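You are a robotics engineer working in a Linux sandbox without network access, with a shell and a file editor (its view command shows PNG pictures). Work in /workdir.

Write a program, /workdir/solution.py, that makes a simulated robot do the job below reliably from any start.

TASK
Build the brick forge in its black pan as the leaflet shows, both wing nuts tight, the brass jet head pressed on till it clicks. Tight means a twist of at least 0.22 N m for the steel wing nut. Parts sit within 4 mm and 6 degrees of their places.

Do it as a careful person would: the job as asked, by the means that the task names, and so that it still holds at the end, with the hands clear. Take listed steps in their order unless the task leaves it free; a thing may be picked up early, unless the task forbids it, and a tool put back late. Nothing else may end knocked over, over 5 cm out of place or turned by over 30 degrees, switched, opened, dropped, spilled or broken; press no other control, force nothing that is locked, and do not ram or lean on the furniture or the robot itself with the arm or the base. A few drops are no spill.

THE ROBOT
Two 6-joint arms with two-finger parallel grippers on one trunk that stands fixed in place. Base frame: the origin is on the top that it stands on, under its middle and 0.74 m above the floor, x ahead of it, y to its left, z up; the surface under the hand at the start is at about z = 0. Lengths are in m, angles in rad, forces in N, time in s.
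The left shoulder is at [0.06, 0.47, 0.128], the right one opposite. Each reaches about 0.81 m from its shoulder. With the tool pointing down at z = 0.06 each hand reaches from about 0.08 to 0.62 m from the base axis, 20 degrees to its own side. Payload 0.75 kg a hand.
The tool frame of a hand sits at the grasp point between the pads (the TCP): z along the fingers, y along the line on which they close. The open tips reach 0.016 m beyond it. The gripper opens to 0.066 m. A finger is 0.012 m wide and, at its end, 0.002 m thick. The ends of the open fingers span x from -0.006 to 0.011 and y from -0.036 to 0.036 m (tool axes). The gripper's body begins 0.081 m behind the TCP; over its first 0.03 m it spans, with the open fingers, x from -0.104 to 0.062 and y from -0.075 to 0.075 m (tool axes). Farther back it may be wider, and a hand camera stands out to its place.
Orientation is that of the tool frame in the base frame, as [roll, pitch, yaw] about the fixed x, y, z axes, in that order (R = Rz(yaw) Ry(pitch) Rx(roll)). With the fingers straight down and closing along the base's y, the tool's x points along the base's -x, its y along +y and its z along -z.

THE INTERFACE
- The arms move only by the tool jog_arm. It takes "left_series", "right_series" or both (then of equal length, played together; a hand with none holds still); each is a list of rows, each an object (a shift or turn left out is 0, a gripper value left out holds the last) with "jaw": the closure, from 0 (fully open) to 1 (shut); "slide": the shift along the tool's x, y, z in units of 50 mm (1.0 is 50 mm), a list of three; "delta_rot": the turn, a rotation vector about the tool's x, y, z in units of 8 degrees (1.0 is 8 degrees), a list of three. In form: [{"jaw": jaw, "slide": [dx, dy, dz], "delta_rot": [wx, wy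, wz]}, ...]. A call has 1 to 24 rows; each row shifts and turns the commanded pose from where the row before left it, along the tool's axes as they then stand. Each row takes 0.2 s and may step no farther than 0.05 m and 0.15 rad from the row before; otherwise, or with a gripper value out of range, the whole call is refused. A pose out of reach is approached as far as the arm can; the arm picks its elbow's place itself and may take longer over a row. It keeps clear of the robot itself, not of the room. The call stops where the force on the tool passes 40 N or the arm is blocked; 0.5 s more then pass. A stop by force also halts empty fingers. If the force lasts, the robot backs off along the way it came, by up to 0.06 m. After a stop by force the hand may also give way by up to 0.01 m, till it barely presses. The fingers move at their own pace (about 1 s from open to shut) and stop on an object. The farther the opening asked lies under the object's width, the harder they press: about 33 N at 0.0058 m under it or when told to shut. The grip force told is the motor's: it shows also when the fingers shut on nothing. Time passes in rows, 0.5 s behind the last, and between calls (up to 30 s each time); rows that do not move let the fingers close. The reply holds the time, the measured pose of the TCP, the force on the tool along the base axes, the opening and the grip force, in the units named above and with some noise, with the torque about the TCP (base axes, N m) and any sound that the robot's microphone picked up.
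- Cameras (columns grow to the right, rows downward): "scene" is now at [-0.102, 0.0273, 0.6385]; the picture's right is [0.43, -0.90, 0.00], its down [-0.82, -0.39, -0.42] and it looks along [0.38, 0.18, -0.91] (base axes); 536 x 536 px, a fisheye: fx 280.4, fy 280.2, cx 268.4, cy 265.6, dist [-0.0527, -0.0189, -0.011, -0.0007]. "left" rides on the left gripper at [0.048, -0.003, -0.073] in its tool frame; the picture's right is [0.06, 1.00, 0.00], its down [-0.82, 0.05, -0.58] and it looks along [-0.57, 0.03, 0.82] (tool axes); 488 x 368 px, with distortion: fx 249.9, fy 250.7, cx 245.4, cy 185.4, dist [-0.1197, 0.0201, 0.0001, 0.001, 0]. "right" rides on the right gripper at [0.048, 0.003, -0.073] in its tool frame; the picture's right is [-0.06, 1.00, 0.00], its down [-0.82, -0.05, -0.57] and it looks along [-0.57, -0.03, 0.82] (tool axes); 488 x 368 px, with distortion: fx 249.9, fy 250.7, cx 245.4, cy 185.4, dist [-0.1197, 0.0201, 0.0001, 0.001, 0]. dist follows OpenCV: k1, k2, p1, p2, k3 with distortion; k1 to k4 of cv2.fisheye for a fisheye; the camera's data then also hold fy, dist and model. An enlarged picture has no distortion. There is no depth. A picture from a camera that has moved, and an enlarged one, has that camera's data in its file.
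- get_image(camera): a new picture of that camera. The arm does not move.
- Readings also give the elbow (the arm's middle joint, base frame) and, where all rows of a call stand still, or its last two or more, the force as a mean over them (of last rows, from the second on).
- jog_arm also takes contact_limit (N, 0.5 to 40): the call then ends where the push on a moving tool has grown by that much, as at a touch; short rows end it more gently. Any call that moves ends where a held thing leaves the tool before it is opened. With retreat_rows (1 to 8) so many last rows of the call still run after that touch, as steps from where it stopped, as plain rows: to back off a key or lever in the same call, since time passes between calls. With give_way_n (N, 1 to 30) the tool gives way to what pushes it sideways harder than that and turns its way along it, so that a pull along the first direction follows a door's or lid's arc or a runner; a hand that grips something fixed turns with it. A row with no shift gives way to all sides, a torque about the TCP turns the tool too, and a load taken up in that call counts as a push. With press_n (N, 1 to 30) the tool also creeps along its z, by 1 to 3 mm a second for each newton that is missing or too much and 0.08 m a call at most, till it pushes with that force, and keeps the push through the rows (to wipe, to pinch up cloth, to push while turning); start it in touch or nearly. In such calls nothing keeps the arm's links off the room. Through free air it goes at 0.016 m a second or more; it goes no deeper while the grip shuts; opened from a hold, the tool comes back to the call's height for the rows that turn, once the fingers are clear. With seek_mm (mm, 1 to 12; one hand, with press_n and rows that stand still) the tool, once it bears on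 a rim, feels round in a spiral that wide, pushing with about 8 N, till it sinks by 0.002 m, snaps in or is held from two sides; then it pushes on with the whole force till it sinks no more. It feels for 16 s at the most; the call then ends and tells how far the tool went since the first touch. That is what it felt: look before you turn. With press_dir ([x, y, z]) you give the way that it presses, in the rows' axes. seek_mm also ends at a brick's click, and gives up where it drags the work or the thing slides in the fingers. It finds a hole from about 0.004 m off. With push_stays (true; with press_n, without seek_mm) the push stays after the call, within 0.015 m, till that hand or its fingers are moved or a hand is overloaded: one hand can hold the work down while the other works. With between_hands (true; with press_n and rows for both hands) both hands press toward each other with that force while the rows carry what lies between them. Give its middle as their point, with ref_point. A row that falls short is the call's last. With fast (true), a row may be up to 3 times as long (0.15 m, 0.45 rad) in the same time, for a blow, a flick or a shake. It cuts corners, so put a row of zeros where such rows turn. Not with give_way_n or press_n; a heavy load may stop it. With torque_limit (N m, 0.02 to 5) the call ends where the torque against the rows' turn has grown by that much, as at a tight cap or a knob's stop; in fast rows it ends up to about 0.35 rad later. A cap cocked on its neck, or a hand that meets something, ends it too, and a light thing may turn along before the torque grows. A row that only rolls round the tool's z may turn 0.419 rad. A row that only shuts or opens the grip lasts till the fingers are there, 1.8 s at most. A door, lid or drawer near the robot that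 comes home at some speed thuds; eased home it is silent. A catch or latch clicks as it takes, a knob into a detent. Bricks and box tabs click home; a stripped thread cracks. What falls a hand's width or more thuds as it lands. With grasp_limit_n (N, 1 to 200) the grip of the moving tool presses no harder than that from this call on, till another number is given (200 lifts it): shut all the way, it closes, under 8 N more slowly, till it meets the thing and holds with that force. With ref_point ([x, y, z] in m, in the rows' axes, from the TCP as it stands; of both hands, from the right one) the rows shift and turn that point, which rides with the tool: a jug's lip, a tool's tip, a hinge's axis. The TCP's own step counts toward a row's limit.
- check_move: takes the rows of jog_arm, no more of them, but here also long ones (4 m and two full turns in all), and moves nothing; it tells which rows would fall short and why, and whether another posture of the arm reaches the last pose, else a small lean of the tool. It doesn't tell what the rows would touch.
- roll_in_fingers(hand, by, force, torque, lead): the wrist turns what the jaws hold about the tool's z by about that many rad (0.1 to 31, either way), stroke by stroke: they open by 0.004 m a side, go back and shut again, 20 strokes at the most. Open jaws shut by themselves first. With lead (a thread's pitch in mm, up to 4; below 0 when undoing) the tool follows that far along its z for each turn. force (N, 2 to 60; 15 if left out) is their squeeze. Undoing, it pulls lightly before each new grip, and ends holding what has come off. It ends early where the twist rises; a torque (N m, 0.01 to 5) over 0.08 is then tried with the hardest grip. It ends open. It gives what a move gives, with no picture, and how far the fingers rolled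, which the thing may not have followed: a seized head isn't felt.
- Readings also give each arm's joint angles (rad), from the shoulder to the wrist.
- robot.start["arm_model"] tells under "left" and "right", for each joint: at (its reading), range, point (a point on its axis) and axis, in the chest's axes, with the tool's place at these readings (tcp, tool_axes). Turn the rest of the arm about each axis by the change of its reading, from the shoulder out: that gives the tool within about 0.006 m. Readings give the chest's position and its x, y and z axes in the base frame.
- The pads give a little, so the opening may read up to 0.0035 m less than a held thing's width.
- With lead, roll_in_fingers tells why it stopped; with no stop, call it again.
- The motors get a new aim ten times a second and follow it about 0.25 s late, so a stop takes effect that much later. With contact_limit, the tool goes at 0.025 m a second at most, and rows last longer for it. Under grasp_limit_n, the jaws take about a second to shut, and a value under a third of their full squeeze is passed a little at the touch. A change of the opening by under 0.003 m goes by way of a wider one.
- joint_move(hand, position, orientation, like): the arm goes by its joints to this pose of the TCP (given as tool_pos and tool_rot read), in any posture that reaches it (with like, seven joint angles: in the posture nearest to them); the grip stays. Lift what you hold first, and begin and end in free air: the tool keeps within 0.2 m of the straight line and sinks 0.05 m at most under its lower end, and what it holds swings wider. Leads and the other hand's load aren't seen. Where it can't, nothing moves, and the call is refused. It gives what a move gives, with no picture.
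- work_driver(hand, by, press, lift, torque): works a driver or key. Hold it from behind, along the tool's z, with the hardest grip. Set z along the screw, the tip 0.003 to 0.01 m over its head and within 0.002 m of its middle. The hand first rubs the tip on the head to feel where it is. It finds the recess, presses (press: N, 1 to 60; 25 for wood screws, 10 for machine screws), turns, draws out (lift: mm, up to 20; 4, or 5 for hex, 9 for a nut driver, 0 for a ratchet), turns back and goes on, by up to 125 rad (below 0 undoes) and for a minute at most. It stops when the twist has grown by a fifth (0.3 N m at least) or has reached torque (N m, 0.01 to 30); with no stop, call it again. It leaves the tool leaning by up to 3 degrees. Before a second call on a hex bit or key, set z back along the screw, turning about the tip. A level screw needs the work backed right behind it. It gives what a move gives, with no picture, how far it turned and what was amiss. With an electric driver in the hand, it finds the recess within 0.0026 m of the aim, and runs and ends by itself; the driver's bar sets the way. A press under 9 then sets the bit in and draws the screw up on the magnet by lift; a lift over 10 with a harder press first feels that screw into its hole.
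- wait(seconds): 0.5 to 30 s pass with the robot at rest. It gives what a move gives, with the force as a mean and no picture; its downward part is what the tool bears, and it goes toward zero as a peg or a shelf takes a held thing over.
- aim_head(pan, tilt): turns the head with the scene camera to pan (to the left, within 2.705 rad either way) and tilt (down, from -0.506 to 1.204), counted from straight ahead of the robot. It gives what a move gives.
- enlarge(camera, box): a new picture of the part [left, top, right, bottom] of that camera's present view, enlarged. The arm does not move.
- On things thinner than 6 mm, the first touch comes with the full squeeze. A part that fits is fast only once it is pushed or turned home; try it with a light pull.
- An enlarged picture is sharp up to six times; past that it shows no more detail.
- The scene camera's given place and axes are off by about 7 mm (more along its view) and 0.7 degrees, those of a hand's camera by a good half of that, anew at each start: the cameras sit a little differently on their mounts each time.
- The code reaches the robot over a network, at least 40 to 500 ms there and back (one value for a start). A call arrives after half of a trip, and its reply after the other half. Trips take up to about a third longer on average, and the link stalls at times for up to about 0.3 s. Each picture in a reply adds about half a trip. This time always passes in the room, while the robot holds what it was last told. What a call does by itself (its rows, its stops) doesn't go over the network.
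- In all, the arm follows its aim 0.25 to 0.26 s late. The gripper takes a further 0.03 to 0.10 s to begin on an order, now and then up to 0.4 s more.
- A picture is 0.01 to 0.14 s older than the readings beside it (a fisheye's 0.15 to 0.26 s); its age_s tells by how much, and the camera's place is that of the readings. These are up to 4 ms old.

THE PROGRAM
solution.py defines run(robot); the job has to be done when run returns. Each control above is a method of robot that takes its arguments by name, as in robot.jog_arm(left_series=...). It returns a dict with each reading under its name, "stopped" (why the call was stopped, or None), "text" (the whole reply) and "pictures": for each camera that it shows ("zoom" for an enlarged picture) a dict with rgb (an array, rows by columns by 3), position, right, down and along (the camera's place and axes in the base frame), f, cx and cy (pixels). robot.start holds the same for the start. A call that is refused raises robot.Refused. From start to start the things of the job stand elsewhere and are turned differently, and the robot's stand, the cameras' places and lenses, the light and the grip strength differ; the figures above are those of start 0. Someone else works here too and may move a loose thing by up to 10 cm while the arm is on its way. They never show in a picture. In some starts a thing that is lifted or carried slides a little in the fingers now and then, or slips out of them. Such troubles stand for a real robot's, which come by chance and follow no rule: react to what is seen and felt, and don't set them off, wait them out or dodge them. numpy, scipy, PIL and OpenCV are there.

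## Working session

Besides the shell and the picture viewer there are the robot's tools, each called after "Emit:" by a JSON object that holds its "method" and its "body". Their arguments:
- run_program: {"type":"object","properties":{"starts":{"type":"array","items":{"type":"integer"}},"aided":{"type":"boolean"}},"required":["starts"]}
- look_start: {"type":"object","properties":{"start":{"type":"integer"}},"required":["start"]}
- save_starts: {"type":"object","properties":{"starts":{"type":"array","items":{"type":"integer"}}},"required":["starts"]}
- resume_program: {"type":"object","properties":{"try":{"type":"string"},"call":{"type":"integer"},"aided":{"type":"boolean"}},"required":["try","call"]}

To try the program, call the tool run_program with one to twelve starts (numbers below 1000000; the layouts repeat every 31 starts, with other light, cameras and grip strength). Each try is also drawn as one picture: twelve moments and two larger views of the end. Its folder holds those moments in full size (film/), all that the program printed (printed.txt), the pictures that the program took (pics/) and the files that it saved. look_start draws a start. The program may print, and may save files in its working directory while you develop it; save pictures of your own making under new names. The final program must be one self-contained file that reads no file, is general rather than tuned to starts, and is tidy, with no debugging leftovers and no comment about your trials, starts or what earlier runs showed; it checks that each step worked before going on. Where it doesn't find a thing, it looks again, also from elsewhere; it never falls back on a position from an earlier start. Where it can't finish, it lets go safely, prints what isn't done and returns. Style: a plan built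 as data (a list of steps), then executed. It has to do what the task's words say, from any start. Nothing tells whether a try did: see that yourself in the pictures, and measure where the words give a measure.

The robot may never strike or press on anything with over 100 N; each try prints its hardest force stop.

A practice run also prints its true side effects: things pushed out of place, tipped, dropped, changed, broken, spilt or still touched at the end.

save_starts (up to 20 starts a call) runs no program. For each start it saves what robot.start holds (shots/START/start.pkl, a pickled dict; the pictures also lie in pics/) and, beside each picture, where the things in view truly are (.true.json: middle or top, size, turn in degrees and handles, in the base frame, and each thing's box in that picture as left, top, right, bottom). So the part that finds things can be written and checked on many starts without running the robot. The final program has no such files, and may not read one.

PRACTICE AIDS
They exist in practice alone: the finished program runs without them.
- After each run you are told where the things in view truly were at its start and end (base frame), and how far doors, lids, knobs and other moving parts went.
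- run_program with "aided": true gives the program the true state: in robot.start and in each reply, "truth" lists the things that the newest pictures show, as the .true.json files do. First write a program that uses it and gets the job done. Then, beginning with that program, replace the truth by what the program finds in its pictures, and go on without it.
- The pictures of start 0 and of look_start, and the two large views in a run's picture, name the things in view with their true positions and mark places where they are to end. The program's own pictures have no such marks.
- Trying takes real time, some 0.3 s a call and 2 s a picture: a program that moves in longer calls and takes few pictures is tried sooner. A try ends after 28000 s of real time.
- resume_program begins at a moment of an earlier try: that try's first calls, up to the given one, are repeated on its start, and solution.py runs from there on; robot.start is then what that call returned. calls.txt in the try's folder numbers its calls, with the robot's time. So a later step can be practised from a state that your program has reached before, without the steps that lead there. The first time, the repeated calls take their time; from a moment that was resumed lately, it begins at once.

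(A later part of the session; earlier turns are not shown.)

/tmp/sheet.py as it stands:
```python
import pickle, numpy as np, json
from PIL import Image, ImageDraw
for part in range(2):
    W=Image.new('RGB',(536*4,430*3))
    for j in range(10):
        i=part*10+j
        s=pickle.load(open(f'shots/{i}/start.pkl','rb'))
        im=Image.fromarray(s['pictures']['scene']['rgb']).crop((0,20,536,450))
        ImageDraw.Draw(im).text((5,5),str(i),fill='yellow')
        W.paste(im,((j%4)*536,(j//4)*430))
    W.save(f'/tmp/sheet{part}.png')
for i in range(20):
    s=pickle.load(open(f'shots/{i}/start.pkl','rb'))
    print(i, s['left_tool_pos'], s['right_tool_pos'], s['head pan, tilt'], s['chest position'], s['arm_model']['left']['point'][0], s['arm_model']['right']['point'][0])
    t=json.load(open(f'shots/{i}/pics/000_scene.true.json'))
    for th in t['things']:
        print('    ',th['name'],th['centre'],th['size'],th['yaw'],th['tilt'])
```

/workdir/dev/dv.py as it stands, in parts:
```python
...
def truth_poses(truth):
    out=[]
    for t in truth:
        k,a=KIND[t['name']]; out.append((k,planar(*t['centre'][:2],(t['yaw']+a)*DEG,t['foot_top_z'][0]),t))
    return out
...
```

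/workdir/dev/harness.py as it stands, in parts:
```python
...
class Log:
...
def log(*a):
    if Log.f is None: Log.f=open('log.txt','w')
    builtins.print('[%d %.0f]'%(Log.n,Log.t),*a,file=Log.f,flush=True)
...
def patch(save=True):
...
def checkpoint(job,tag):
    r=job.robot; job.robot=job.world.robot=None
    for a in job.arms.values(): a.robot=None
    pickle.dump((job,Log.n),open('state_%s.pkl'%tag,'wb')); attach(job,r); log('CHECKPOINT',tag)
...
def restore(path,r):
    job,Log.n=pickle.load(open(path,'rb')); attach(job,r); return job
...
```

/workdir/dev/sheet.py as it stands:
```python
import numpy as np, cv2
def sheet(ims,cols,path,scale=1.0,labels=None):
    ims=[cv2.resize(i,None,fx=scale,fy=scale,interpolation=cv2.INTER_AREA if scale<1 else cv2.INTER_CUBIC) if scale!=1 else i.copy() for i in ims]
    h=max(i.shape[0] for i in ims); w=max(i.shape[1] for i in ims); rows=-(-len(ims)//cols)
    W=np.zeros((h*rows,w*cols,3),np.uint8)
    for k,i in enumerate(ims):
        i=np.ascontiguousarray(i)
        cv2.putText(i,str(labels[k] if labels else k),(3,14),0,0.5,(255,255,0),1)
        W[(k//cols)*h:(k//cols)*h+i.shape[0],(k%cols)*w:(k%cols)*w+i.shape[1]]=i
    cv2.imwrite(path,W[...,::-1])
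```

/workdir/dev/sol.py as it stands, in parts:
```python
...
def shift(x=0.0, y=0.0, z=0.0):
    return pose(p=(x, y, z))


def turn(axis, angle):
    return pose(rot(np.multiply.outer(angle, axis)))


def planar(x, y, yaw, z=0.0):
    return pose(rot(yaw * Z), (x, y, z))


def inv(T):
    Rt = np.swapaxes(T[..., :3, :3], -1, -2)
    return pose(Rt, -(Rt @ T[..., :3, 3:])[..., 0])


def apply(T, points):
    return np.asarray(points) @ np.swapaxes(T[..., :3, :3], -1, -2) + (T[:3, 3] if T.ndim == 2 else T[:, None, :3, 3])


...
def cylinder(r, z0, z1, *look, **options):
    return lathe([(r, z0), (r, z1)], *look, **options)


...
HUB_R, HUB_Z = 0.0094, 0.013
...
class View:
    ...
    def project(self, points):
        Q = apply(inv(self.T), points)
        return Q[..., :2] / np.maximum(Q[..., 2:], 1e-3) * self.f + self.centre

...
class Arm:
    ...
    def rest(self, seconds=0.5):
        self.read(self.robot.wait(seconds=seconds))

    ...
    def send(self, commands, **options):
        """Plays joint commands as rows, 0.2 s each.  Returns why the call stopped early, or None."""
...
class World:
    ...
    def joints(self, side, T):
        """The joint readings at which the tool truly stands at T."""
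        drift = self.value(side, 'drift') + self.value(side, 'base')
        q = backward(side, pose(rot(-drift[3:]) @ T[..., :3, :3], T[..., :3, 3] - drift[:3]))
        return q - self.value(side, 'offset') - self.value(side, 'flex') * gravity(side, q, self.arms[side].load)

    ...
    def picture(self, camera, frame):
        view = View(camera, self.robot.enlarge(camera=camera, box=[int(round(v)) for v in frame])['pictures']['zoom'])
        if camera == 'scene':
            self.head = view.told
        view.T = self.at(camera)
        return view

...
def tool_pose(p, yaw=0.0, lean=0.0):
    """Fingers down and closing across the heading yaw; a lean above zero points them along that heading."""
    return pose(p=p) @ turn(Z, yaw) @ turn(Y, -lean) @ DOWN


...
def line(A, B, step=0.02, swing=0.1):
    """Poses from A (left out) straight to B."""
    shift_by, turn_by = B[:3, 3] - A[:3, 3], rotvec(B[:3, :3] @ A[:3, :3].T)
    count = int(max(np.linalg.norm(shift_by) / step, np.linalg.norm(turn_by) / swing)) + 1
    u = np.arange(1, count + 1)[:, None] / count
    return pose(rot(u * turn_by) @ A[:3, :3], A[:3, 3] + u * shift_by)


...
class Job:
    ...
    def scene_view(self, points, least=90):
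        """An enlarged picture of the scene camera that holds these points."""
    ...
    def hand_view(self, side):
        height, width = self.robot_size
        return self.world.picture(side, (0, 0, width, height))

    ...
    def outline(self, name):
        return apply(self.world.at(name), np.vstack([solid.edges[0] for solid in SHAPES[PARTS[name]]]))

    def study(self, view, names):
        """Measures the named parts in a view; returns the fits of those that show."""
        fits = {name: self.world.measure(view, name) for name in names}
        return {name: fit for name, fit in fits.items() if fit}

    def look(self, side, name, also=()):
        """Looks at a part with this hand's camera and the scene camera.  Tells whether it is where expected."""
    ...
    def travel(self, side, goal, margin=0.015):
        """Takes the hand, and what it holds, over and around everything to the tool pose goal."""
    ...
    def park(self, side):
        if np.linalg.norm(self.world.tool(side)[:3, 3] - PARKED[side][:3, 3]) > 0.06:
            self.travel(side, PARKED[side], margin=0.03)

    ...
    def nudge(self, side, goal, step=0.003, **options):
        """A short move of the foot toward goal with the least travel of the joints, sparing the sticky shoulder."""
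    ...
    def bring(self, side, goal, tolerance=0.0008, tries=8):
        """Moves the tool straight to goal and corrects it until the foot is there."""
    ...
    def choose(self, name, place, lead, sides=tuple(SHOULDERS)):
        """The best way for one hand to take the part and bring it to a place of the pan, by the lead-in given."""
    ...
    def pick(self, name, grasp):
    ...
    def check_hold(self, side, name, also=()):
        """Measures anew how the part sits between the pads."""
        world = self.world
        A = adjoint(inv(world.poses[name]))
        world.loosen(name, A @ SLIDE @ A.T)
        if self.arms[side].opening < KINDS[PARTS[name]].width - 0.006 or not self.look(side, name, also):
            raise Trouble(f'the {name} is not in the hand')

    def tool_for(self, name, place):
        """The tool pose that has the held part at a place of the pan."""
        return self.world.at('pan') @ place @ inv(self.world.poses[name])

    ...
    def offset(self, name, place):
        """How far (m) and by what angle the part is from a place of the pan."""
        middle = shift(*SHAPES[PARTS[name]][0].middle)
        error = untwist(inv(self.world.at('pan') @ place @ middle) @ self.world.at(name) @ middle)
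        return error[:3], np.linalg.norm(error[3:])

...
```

Emit:
{"method": "resume_program", "body": {"try": "009_start0", "call": 248, "aided": true}}

```text
start 0: the program ran to its end; ended at 422 s after 24 calls; force stops 0; side effects: bf nut2 is still touched; picture: runs/012_start0/film.png
truly, at the start (base frame, m): orange hearth tile middle [0.443, 0.178, 0.013], turned 71.0 degrees; back wall brick middle [0.579, 0.315, 0.043], turned -83.0 degrees; long wall brick middle [0.308, 0.299, 0.043], turned -101.0 degrees; long wall brick middle [0.291, 0.393, 0.043], turned -93.0 degrees; orange door brick middle [0.165, 0.109, 0.028], turned 103.0 degrees; forge roof middle [0.355, -0.26, 0.031], turned 173.0 degrees; burner tube middle [0.168, -0.312, 0.058], turned -127.0 degrees; steel wing nut middle [0.117, 0.005, 0.013], turned 21.0 degrees; steel wing nut middle [0.027, 0.262, 0.013], turned -72.0 degrees; brass jet head middle [0.233, -0.058, 0.027], turned -38.0 degrees; leaflet middle [0.601, -0.355, 0.133], turned -91.0 degrees
truly, at the end (base frame, m): orange hearth tile middle [0.369, 0.001, 0.041], turned 90.0 degrees; back wall brick middle [0.462, 0.001, 0.071], turned -90.0 degrees; long wall brick middle [0.37, -0.047, 0.071], turned -90.0 degrees; long wall brick middle [0.369, 0.048, 0.071], turned -90.0 degrees; orange door brick middle [0.165, 0.109, 0.028], turned 103.0 degrees; forge roof middle [0.386, 0.0, 0.144], turned -90.0 degrees; burner tube middle [0.168, -0.312, 0.058], turned -127.0 degrees; steel wing nut middle [0.117, 0.005, 0.013], turned 21.0 degrees; steel wing nut middle [0.027, 0.264, 0.026], turned -71.0 degrees; brass jet head middle [0.233, -0.058, 0.027], turned -38.0 degrees;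 leaflet middle [0.601, -0.355, 0.133], turned -91.0 degrees
Traceback (most recent call last):
  File "/workdir/dev/harness.py", line 52, in run
    try: f(Wrap(robot))
         ~^^^^^^^^^^^^^
  File "solution.py", line 19, in run
    checkpoint(job,'nutheld')
    ~~~~~~~~~~^^^^^^^^^^^^^^^
  File "/workdir/dev/harness.py", line 43, in checkpoint
    pickle.dump((job,Log.n),open('state_%s.pkl'%tag,'wb')); attach(job,r); log('CHECKPOINT',tag)
    ~~~~~~~~~~~^^^^^^^^^^^^^^^^^^^^^^^^^^^^^^^^^^^^^^^^^^^
AttributeError: Can't get local object 'run.<locals>.<lambda>'

cpu 5 sim 420 calls 272
```

```bash
cd /workdir; cat runs/012_start0/log.txt; tail -3 runs/012_start0/calls.txt; cat > dev/vs.py <<'EOF'
import sys,glob,cv2
sys.path.insert(0,'/workdir/dev')
from sheet import sheet
run=sys.argv[1]; sel=sys.argv[2:]
d=glob.glob('/workdir/runs/%s*'%run)[0]
fs=sorted(glob.glob(d+'/v*.jpg'))
if sel and ':' in sel[0]:
    a,b=sel[0].split(':'); fs=[f for f in fs if int(a or 0)<=int(f[-8:-4])<=int(b or 9999)]
elif sel: fs=[d+'/v%04d.jpg'%int(s) for s in sel]
cols=min(len(fs),2 if len(fs)<=4 else 3 if len(fs)<=9 else 4)
sheet([cv2.imread(f)[...,::-1] for f in fs],cols,'/tmp/a.png',min(1,1700/cols/1072),[f[-8:-4] for f in fs])
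EOF
python3 dev/vs.py 012
```

```text
[248 0] dict_keys(['robot', 'side', 'load', 'jaw', 'q', 'opening', 'force', 'torque', 'reply', 'command', 'way', 'bias'])
[249 376] dict_keys(['robot', 'side', 'load', 'jaw', 'q', 'opening', 'force', 'torque', 'reply', 'command', 'way', 'bias'])
[251 378]   mv right 1 err [0.3, 0.2, 1.0, -0.0, 0.0, 0.1] F [-3.3, -6.9, -3.1] 
[254 390]   mv right 52 err [-0.8, -1.7, 0.6, -0.7, 0.5, -0.1] F [3.0, -1.4, 3.0] 
[255 391]   mv right 1 err [0.4, -0.4, 0.7, -0.3, 0.0, -0.1] F [-1.4, 0.7, -3.0] 
[256 391] look scene | first nut 0.78/119  | second nut 0.86/136 [-1.5, 2.0, -0.0, 0.0, -0.0, -0.3]
[256 391] TRUTH [('steel wing nut', [0.117, 0.005, 0.013], 21.0, 0, [0.0, 0.025]), ('steel wing nut', [0.027, 0.262, 0.013], -72.0, 0, [0.0, 0.025])]
[256 391] Grasp(cost=np.float64(0.0), side='left', tool=array([[-1.  ,  0.  ,  0.  ,  0.  ],
       [ 0.  ,  1.  ,  0.  ,  0.  ],
       [-0.  ,  0.  , -1.  ,  0.02],
       [ 0.  ,  0.  ,  0.  ,  1.  ]]), goal=array([[1.  , 0.  , 0.  , 0.  ],
       [0.  , 1.  , 0.  , 0.09],
       [0.  , 0.  , 1.  , 0.15],
       [0.  , 0.  , 0.  , 1.  ]]))
[260 410]   mv left 72 err [-2.9, -1.1, -0.3, 0.2, 1.3, 0.5] F [0.2, -1.2, 0.1] 
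[261 412]   mv left 5 err [-1.9, 0.9, -1.2, 0.4, 0.4, 0.1] F [-0.5, -0.6, 1.2] 
[262 412] look left | pan 0.53/10 [0.0, -0.6, 1.8, -0.1, -0.1, -0.0] | second nut 0.93/110 [1.3, 0.6, -0.4, 0.0, 0.0, 0.1]
[263 412] look scene | second nut 0.83/113 
[264 414]   mv left 2 err [-0.7, 1.2, 0.2, 0.1, 0.2, 0.1] F [0.0, -0.2, 2.2] 
[265 416]   mv left 3 err [0.2, 1.2, -0.4, -0.2, 0.2, -0.1] F [0.7, 0.2, 2.3] 
[266 417]   mv left 2 err [0.2, 0.8, -0.3, 0.1, 0.2, -0.1] F [-0.3, -0.4, 1.7] 
[269 420]   mv left 3 err [-0.4, -2.8, 3.1, -0.8, -0.0, -0.6] F [0.8, 0.2, -4.5] 
[270 420] look left | second nut 0.83/166 [0.8, -0.7, 0.5, 0.1, -2.7, 0.2]
[271 420] look scene | second nut 0.59/10 
[271 420] TRUTH [('steel wing nut', [0.117, 0.005, 0.013], 21.0, 0, [0.0, 0.025]), ('steel wing nut', [0.027, 0.264, 0.025], -71.0, 1, [0.013, 0.038])]
[272 420] look left | second nut 0.46/156 
[272 420] Traceback (most recent call last):
  File "/workdir/dev/harness.py", line 52, in run
    try: f(Wrap(robot))
         ~^^^^^^^^^^^^^
  File "solution.py", line 19, in run
    checkpoint(job,'nutheld')
    ~~~~~~~~~~^^^^^^^^^^^^^^^
  File "/workdir/dev/harness.py", line 43, in checkpoint
    pickle.dump((job,Log.n),open('state_%s.pkl'%tag,'wb')); attach(job,r); log('CHECKPOINT',tag)
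    ~~~~~~~~~~~^^^^^^^^^^^^^^^^^^^^^^^^^^^^^^^^^^^^^^^^^^^
AttributeError: Can't get local object 'run.<locals>.<lambda>'

270 420.4 s enlarge
271 421.4 s enlarge
272 422.1 s enlarge
```

View /tmp/a.png

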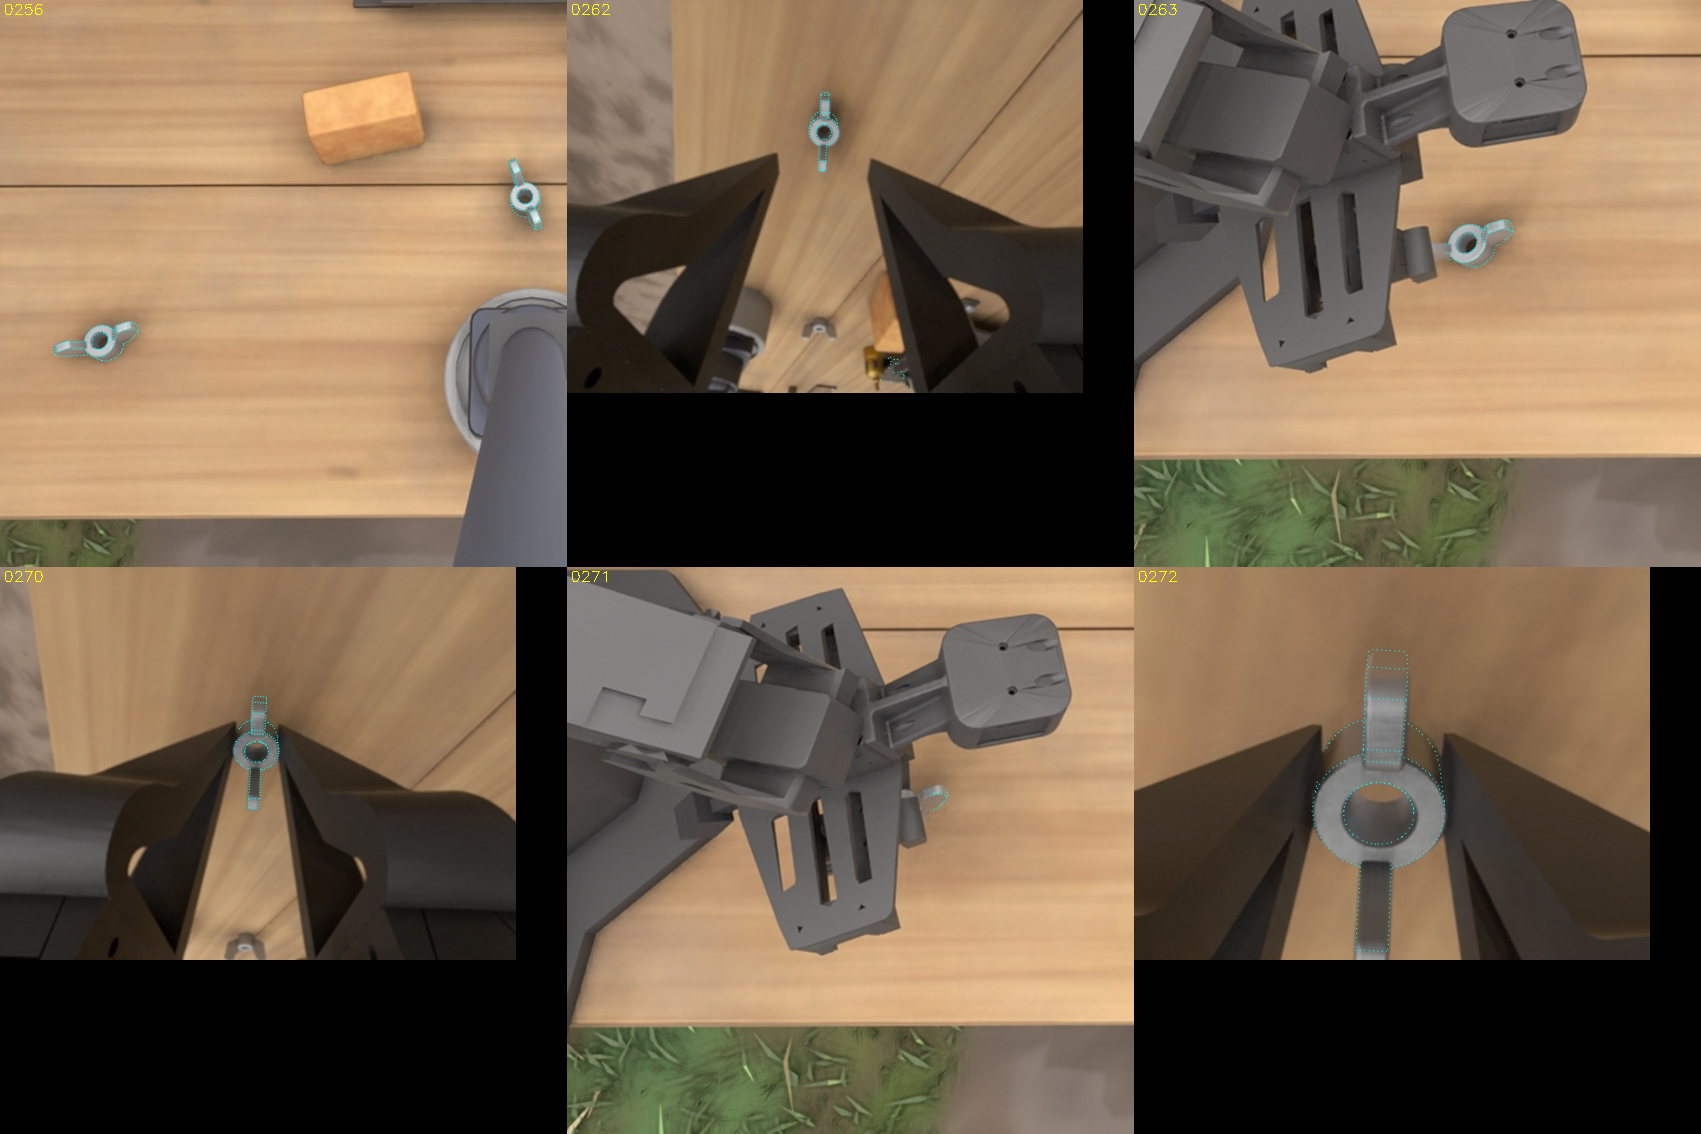

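```bash
cd /workdir; cat > solution.py <<'EOF'
import sys; sys.path.insert(0,'/workdir/dev')
from harness import *
patch()
def tr(robot,key):
    log('TRUTH',[(t['name'],t['centre'],t['yaw'],t['tilt'],t['foot_top_z']) for t in robot.truth if key in t['name']])
Job.grasps=lambda s,name:[(0,turn(Z,y)@tool_pose((0,0,.0195))) for y in (0,np.pi)]
def zoom(job,side,name,wd=82):
    w=job.world; v=job.hand_view(side); c=v.project(apply(w.at(name),[(0,0,.012)]))[0]; c=np.clip(c,(wd/2,wd*.38),(488-wd/2,368-wd*.38))
    v=w.picture(side,np.r_[c-(wd/2,wd*.377),c+(wd/2,wd*.377)]); job.study(v,[name]); pickle.dump((v,w.at(side),w.at(name)),open('zoom_%d.pkl'%Log.n,'wb'))
@guarded
def run(robot):
    job=restore('/workdir/runs/009_start0/state_roof.pkl',robot); w=job.world
    for a in job.arms.values(): a.rest()
    job.park('right')
    name='second nut'; side='left'; arm=job.arms[side]
    v=job.scene_view(np.vstack([job.outline(n) for n in ('first nut','second nut')])); job.study(v,['first nut','second nut']); tr(robot,'nut')
    T=w.at(name)
    job.travel(side,T@turn(Z,np.pi/2)@tool_pose((-.07,0,.03))); zoom(job,side,name,110)
    place=planar(0,ROD_Y,0,ROD_Z)
    g=job.choose(name,place,shift(z=.02)); log(g)
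    job.pick(name,g); tr(robot,'nut')
    zoom(job,side,'first nut'); zoom(job,side,name,170)
    checkpoint(job,'nutheld')
    T=job.tool_for(name,shift(z=.02)@place); q=w.joints(side,T)
    place=place@turn(Z,q[5]+2.7); log('q',w.joints(side,job.tool_for(name,place)))
    job.travel(side,job.tool_for(name,shift(z=.02)@place))
    job.check_hold(side,name,['pan'])
    job.bring(side,job.tool_for(name,shift(z=.008)@place),.001)
    job.look(side,name,['pan']); tr(robot,'nut')
    v=w.picture(side,(150,80,340,224)); job.study(v,['pan','roof'])
    job.bring(side,job.tool_for(name,shift(z=.003)@place),.0006)
    job.look(side,name,['pan']); tr(robot,'nut'); log('off',job.offset(name,place)[0]*1e3)
    job.place=place
    checkpoint(job,'nutover')
    for z in (0,-.002,-.004,-.006):
        job.nudge(side,job.tool_for(name,shift(z=z)@place),free=False); log('off',job.offset(name,place)[0]*1e3)
    job.look(side,name,['pan']); tr(robot,'nut'); log('off',job.offset(name,place)[0]*1e3)
    checkpoint(job,'nuton')
    for k in range(4):
        arm.send([arm.command+np.r_[0,0,0,0,0,1.3]]); log('turn',arm.q[5],arm.force,arm.torque,arm.opening,job.offset(name,place)[0]*1e3)
        job.study(job.hand_view(side),[name,'pan','roof']); tr(robot,'nut')
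    checkpoint(job,'nutturned')
EOF
```

```text
(no output)
```

Emit:
{"method": "resume_program", "body": {"try": "009_start0", "call": 248, "aided": true}}

```text
start 0: the program ran to its end; ended at 481 s after 64 calls; force stops 0; side effects: bf nut2 is still touched; picture: runs/013_start0/film.png
truly, at the start (base frame, m): orange hearth tile middle [0.443, 0.178, 0.013], turned 71.0 degrees; back wall brick middle [0.579, 0.315, 0.043], turned -83.0 degrees; long wall brick middle [0.308, 0.299, 0.043], turned -101.0 degrees; long wall brick middle [0.291, 0.393, 0.043], turned -93.0 degrees; orange door brick middle [0.165, 0.109, 0.028], turned 103.0 degrees; forge roof middle [0.355, -0.26, 0.031], turned 173.0 degrees; burner tube middle [0.168, -0.312, 0.058], turned -127.0 degrees; steel wing nut middle [0.117, 0.005, 0.013], turned 21.0 degrees; steel wing nut middle [0.027, 0.262, 0.013], turned -72.0 degrees; brass jet head middle [0.233, -0.058, 0.027], turned -38.0 degrees; leaflet middle [0.601, -0.355, 0.133], turned -91.0 degrees
truly, at the end (base frame, m): orange hearth tile middle [0.369, 0.001, 0.041], turned 90.0 degrees; back wall brick middle [0.462, 0.001, 0.071], turned -90.0 degrees; long wall brick middle [0.37, -0.047, 0.071], turned -90.0 degrees; long wall brick middle [0.369, 0.048, 0.071], turned -90.0 degrees; orange door brick middle [0.165, 0.109, 0.028], turned 103.0 degrees; forge roof middle [0.386, 0.0, 0.144], turned -90.0 degrees; burner tube middle [0.168, -0.312, 0.058], turned -127.0 degrees; steel wing nut middle [0.117, 0.005, 0.013], turned 21.0 degrees; steel wing nut middle [0.386, 0.089, 0.159], turned 167.0 degrees; brass jet head middle [0.233, -0.058, 0.027], turned -38.0 degrees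; leaflet middle [0.601, -0.355, 0.133], turned -91.0 degrees
cpu 17 sim 481 calls 312
```

```bash
cd /workdir; grep -v "array\|^ " runs/013_start0/log.txt | cut -c1-260; python3 dev/vs.py 013 260:
```

```text
[251 378]   mv right 1 err [0.3, 0.4, -0.4, -0.1, 0.0, 0.1] F [-2.5, -4.4, -1.2] 
[254 390]   mv right 52 err [-1.5, -1.7, 1.2, -0.6, 0.6, 0.0] F [2.7, -0.1, 2.5] 
[255 391]   mv right 1 err [1.0, -0.7, 0.6, -0.4, -0.3, -0.1] F [-2.2, -0.8, -2.6] 
[256 391] look scene | first nut 0.79/119  | second nut 0.86/136 [-1.5, 2.0, -0.0, 0.0, -0.0, -0.4]
[256 391] TRUTH [('steel wing nut', [0.117, 0.005, 0.013], 21.0, 0, [0.0, 0.025]), ('steel wing nut', [0.027, 0.262, 0.013], -72.0, 0, [0.0, 0.025])]
[260 412]   mv left 85 err [-3.1, -2.5, 2.2, 0.6, 1.5, 0.8] F [1.0, 2.9, -2.0] 
[261 414]   mv left 7 err [-1.3, 3.2, -0.6, 0.3, 0.1, -0.3] F [-1.0, -0.3, 1.8] 
[263 414] look left | second nut 0.40/193 [1.3, 0.2, 3.6, 0.4, 0.2, -0.2]
[265 418]   mv left 7 err [0.8, -1.3, 1.4, -0.4, 0.1, -0.2] F [-0.5, -0.2, -2.5] 
[266 423]   mv left 21 err [2.1, 0.5, -1.0, 0.1, -0.1, 0.4] F [-0.9, -2.6, 1.5] 
[267 425]   mv left 5 err [-2.9, 2.0, -0.5, 0.2, 0.1, -0.5] F [0.3, -0.8, 1.9] 
[268 425] look left | pan 0.59/8 [-0.0, -0.6, 1.6, -0.1, -0.0, -0.0] | second nut 0.94/109 [1.1, 0.5, -0.3, 0.0, 0.0, 0.2]
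[269 425] look scene | second nut 0.85/104 
[270 427]   mv left 2 err [-0.1, 0.3, -0.4, 0.2, 0.1, -0.1] F [0.6, -0.6, 2.4] 
[271 429]   mv left 4 err [-0.4, 1.2, -0.3, 0.2, 0.0, 0.2] F [0.3, -0.3, 1.8] 
[272 430]   mv left 2 err [-0.3, 0.9, 0.8, -0.1, 0.0, -0.1] F [-0.2, -0.5, 1.7] 
[275 434]   mv left 4 err [0.7, -2.7, 3.2, -0.4, 0.2, -0.2] F [-0.4, -1.7, -4.2] 
[276 434] look left | second nut 0.81/161 [0.8, -0.4, 0.4, -0.3, -2.3, 0.1]
[277 434] look scene
[277 434] TRUTH [('steel wing nut', [0.117, 0.005, 0.013], 21.0, 0, [0.0, 0.025]), ('steel wing nut', [0.026, 0.265, 0.025], -72.0, 0, [0.012, 0.037])]
[279 434] look left | first nut 0.16/13 
[281 434] look left | second nut 0.51/158 
[281 434] CHECKPOINT nutheld
[281 434] q [-0.84  0.49  1.05 -0.04  1.57 -2.71]
[284 450]   mv left 53 err [6.9, 2.1, -8.1, 1.0, -0.7, 0.7] F [-5.3, 5.6, -4.0] 
[285 451]   mv left 1 err [1.1, 1.5, -3.0, 0.3, -0.1, 0.4] F [-0.5, 1.0, 0.3] 
[286 451] look left | pan 0.93/42  | roof 0.89/129  | second nut 0.73/161 [-0.8, 0.1, 1.5, -0.3, 1.6, -0.5]
[287 451] look scene | pan 0.80/298  | tile 0.63/68  | first wall 0.53/39  | second wall 0.48/48  | roof 0.75/252 
[288 454]   mv left 2 err [-1.7, 1.8, -2.1, 0.4, 0.4, 0.4] F [0.5, -0.3, 1.0] 
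[289 455]   mv left 1 err [-1.2, -0.1, -0.6, -0.0, 0.3, 0.0] F [0.2, 0.5, 0.5] 
[290 456]   mv left 1 err [0.5, -1.3, 2.5, -0.6, -0.5, -0.0] F [-3.0, 4.0, -1.3] 
[291 456]   mv left 1 err [-0.3, -0.1, 1.8, -0.1, -0.2, 0.0] F [5.4, -4.9, -0.1] 
[292 456] look left | pan 0.92/40  | roof 0.93/117  | second nut 0.80/162 
[293 456] look scene | pan 0.81/291  | tile 0.62/69  | first wall 0.49/40  | second wall 0.63/48  | roof 0.70/248 
[293 456] TRUTH [('steel wing nut', [0.117, 0.005, 0.013], 21.0, 0, [0.0, 0.025]), ('steel wing nut', [0.386, 0.089, 0.17], 105.0, 0, [0.158, 0.183])]
[294 456] look left | pan 0.77/57  | roof 0.73/34 
[295 460]   mv left 2 err [-0.1, 0.2, -1.8, 0.1, 0.2, -0.0] F [5.3, -7.8, 1.5] 
[296 461]   mv left 1 err [-0.3, -0.1, -0.3, 0.1, 0.1, -0.2] F [7.0, -8.1, 1.7] 
[297 461] look left | pan 0.93/42  | roof 0.94/114  | second nut 0.85/162 
[298 461] look scene | pan 0.81/290  | tile 0.59/69  | first wall 0.49/40  | second wall 0.62/48  | roof 0.70/247 
[298 461] TRUTH [('steel wing nut', [0.117, 0.005, 0.013], 21.0, 0, [0.0, 0.025]), ('steel wing nut', [0.386, 0.089, 0.167], 105.0, 0, [0.154, 0.18])]
[298 461] off [ 0.07 -0.24  3.33]
[298 461] CHECKPOINT nutover
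[299 464]   mv left 2 err [-0.2, -0.2, -2.6, 0.1, 0.1, -0.2] F [6.0, -7.0, 1.4] contact
[299 464] off [ 0.12 -0.29  2.67]
[300 465]   mv left 2 err [0.4, -0.2, -0.5, 0.1, 0.1, -0.0] F [6.1, -6.7, 1.3] contact
[300 465] off [ 0.3   0.31 -1.38]
[301 466]   mv left 1 err [0.1, 0.3, -1.6, 0.0, 0.1, -0.0] F [6.5, -6.3, 2.1] contact
[301 466] off [-0.13  0.21 -2.3 ]
[302 467]   mv left 2 err [-0.1, 0.2, -2.5, 0.4, 0.4, 0.0] F [6.0, -7.1, 3.5] contact
[302 467] off [-0.16 -0.09 -3.37]
[303 467] look left | pan 0.94/42  | roof 0.90/111  | second nut 0.84/167 
[304 467] look scene | pan 0.81/294  | tile 0.57/68  | first wall 0.52/39  | second wall 0.46/48  | roof 0.71/244 
[304 467] TRUTH [('steel wing nut', [0.117, 0.005, 0.013], 21.0, 0, [0.0, 0.025]), ('steel wing nut', [0.386, 0.089, 0.16], 105.0, 0, [0.147, 0.173])]
[304 467] off [ 0.01 -0.03 -3.48]
[304 467] CHECKPOINT nuton
[305 471] turn -1.4151614798885284 [ 5.1 -6.  -4. ] [0.12 0.23 0.04] 0.0176 [ 0.21 -0.05 -3.65]
[306 471] look left | second nut 0.78/167  | pan 0.89/31  | roof 0.76/103 
[306 471] TRUTH [('steel wing nut', [0.117, 0.005, 0.013], 21.0, 0, [0.0, 0.025]), ('steel wing nut', [0.386, 0.089, 0.16], 31.0, 0, [0.147, 0.172])]
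[307 475] turn -0.11353061199201706 [ 6.  -6.9 -2.1] [-0.08  0.11  0.06] 0.0175 [ 0.32 -0.45 -4.06]
[308 475] look left | second nut 0.70/154  | pan 0.91/77  | roof 0.71/61 
[308 475] TRUTH [('steel wing nut', [0.117, 0.005, 0.013], 21.0, 0, [0.0, 0.025]), ('steel wing nut', [0.386, 0.089, 0.159], -44.0, 0, [0.147, 0.172])]
[309 478] turn 1.1827157209582162 [ 7.4 -8.3 -2. ] [0.05 0.32 0.06] 0.0176 [ 0.09 -0.52 -3.86]
[310 478] look left | second nut 0.68/156  | pan 0.84/98  | roof 0.80/57 
[310 478] TRUTH [('steel wing nut', [0.117, 0.005, 0.013], 21.0, 0, [0.0, 0.025]), ('steel wing nut', [0.386, 0.089, 0.159], -118.0, 0, [0.147, 0.172])]
[311 481] turn 2.4822545351274514 [ 3.  -3.4 -6.1] [-0.07  0.03  0.05] 0.0175 [-0.03 -0.59 -4.02]
[312 481] look left | second nut 0.77/165  | pan 0.82/37  | roof 0.76/93 
[312 481] TRUTH [('steel wing nut', [0.117, 0.005, 0.013], 21.0, 0, [0.0, 0.025]), ('steel wing nut', [0.386, 0.089, 0.159], 167.0, 0, [0.146, 0.171])]
[312 481] CHECKPOINT nutturned
```

View /tmp/a.png

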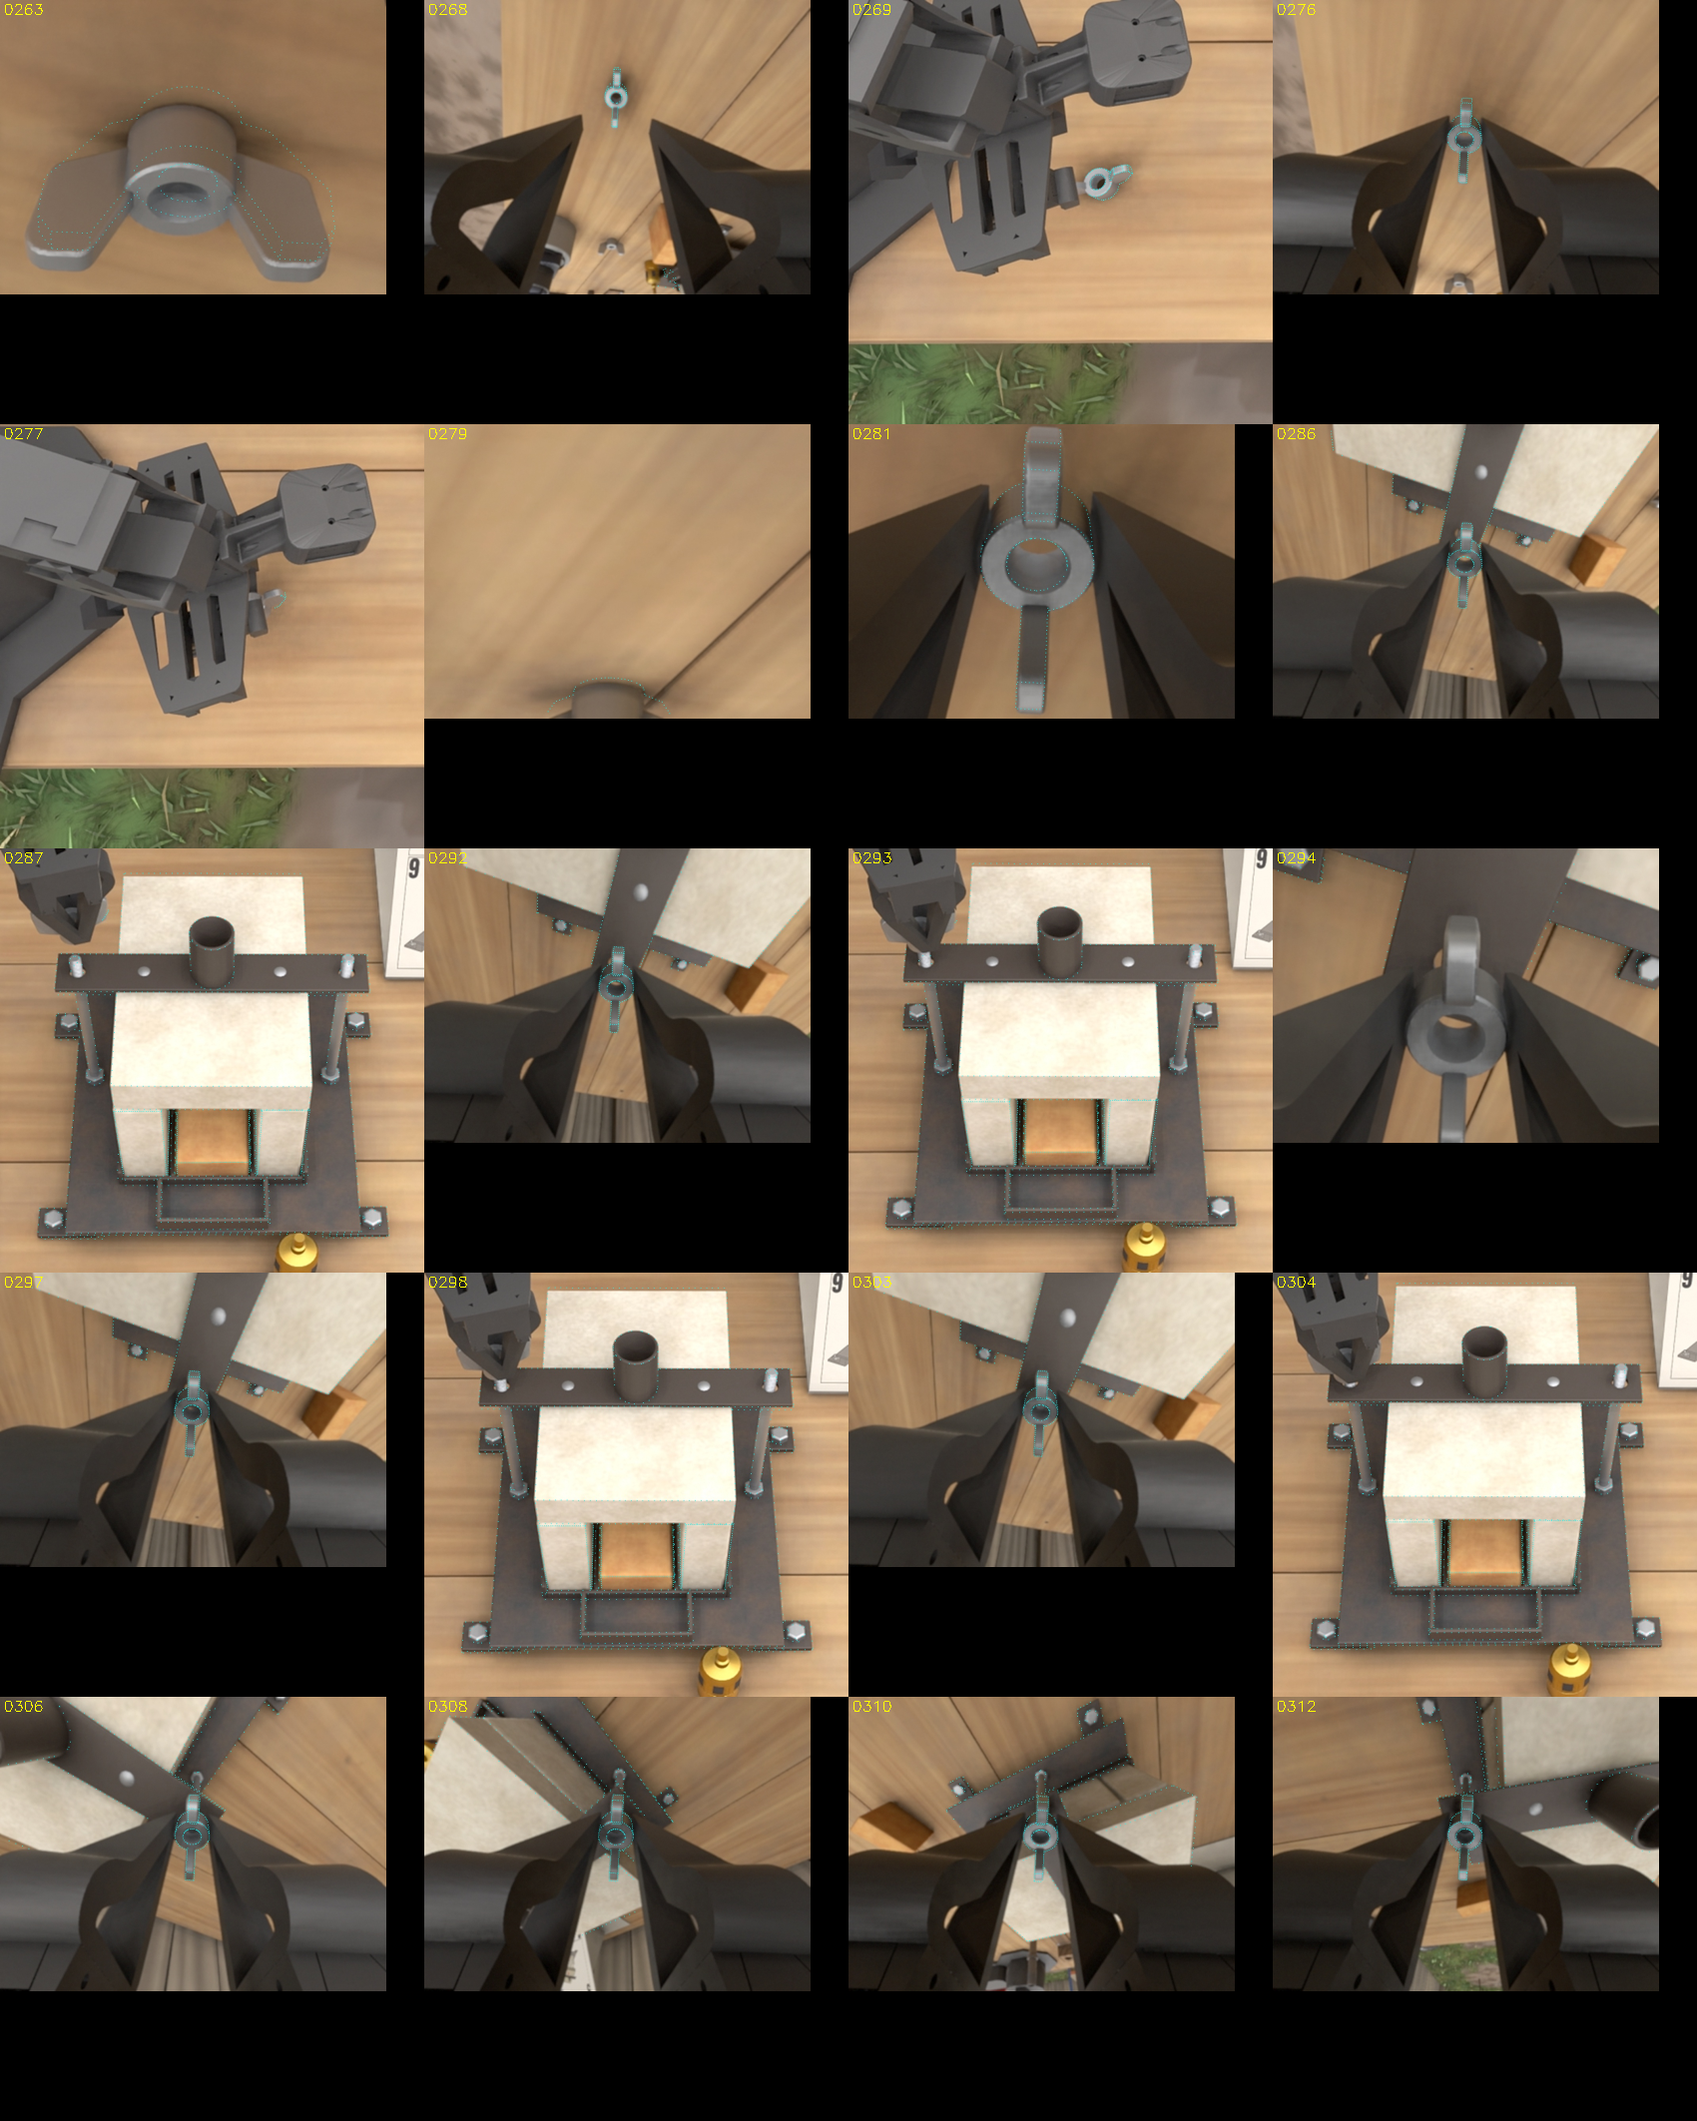

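```bash
cd /workdir/dev; cat > /tmp/n1.py <<'EOF'
import sys; sys.path.insert(0,'/workdir/dev')
from dv import *
v,C,T=pickle.load(open('/workdir/runs/013_start0/zoom_263.pkl','rb')); v.T=C
# align on the hub only
hub=[cylinder(HUB_R,0,HUB_Z,'steel'),cylinder(0.0054,HUB_Z,HUB_Z+1e-4,'hole')]
T=T@shift(*[float(a) for a in sys.argv[1:4]])
# rectify onto the wing face nearest to the camera
eye=apply(inv(T),C[:3,3]); s=np.sign(eye[1]); print(eye)
sc=20000
xs=np.arange(-.028,.028,1/sc); zs=np.arange(.034,-.008,-1/sc)
P=np.stack(np.broadcast_arrays(xs[None],s*.00225,zs[:,None]),-1)
px=v.project(apply(T,P.reshape(-1,3))).reshape(len(zs),len(xs),2).astype(np.float32)
im=cv2.remap(v.rgb,px,None,cv2.INTER_CUBIC); im=np.clip((im.astype(float)-50)*2,0,255).astype(np.uint8)
for x in np.arange(-.025,.026,.005): cv2.line(im,(int((x+.028)*sc),0),(int((x+.028)*sc),im.shape[0]),(0,255,255) if abs(x)<1e-6 else (0,120,120),1)
for z in np.arange(0,.026,.005): cv2.line(im,(0,int((.034-z)*sc)),(im.shape[1],int((.034-z)*sc)),(0,120,120),1)
a=np.linspace(0,6.3,90)
for r,z in ((HUB_R,0),(HUB_R,HUB_Z),(.0054,HUB_Z)):
    Q=np.c_[r*np.cos(a),r*np.sin(a),a*0+z]; t=(s*.00225-eye[1])/(Q[:,1]-eye[1]); Q=eye+t[:,None]*(Q-eye)
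    for q in Q: cv2.circle(im,(int((q[0]+.028)*sc),int((.034-q[2])*sc)),1,(255,0,255),-1)
cv2.imwrite('/tmp/a.png',im[...,::-1])
EOF
python3 /tmp/n1.py 0.0005 -0.004 0
```

```text
[ 0.   -0.11  0.1 ]
```

View /tmp/a.png

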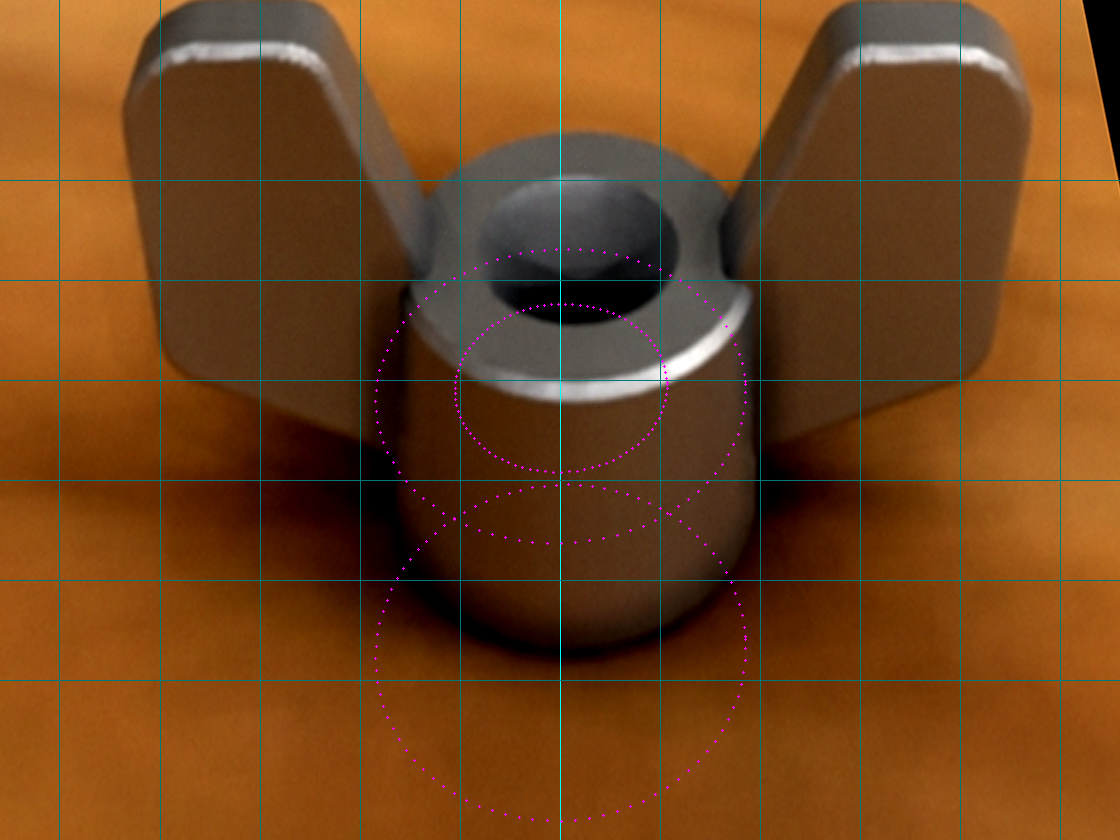

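```bash
cd /workdir/dev; python3 /tmp/n1.py 0.0014 0.0047 0
```

```text
[ 0.   -0.12  0.1 ]
```

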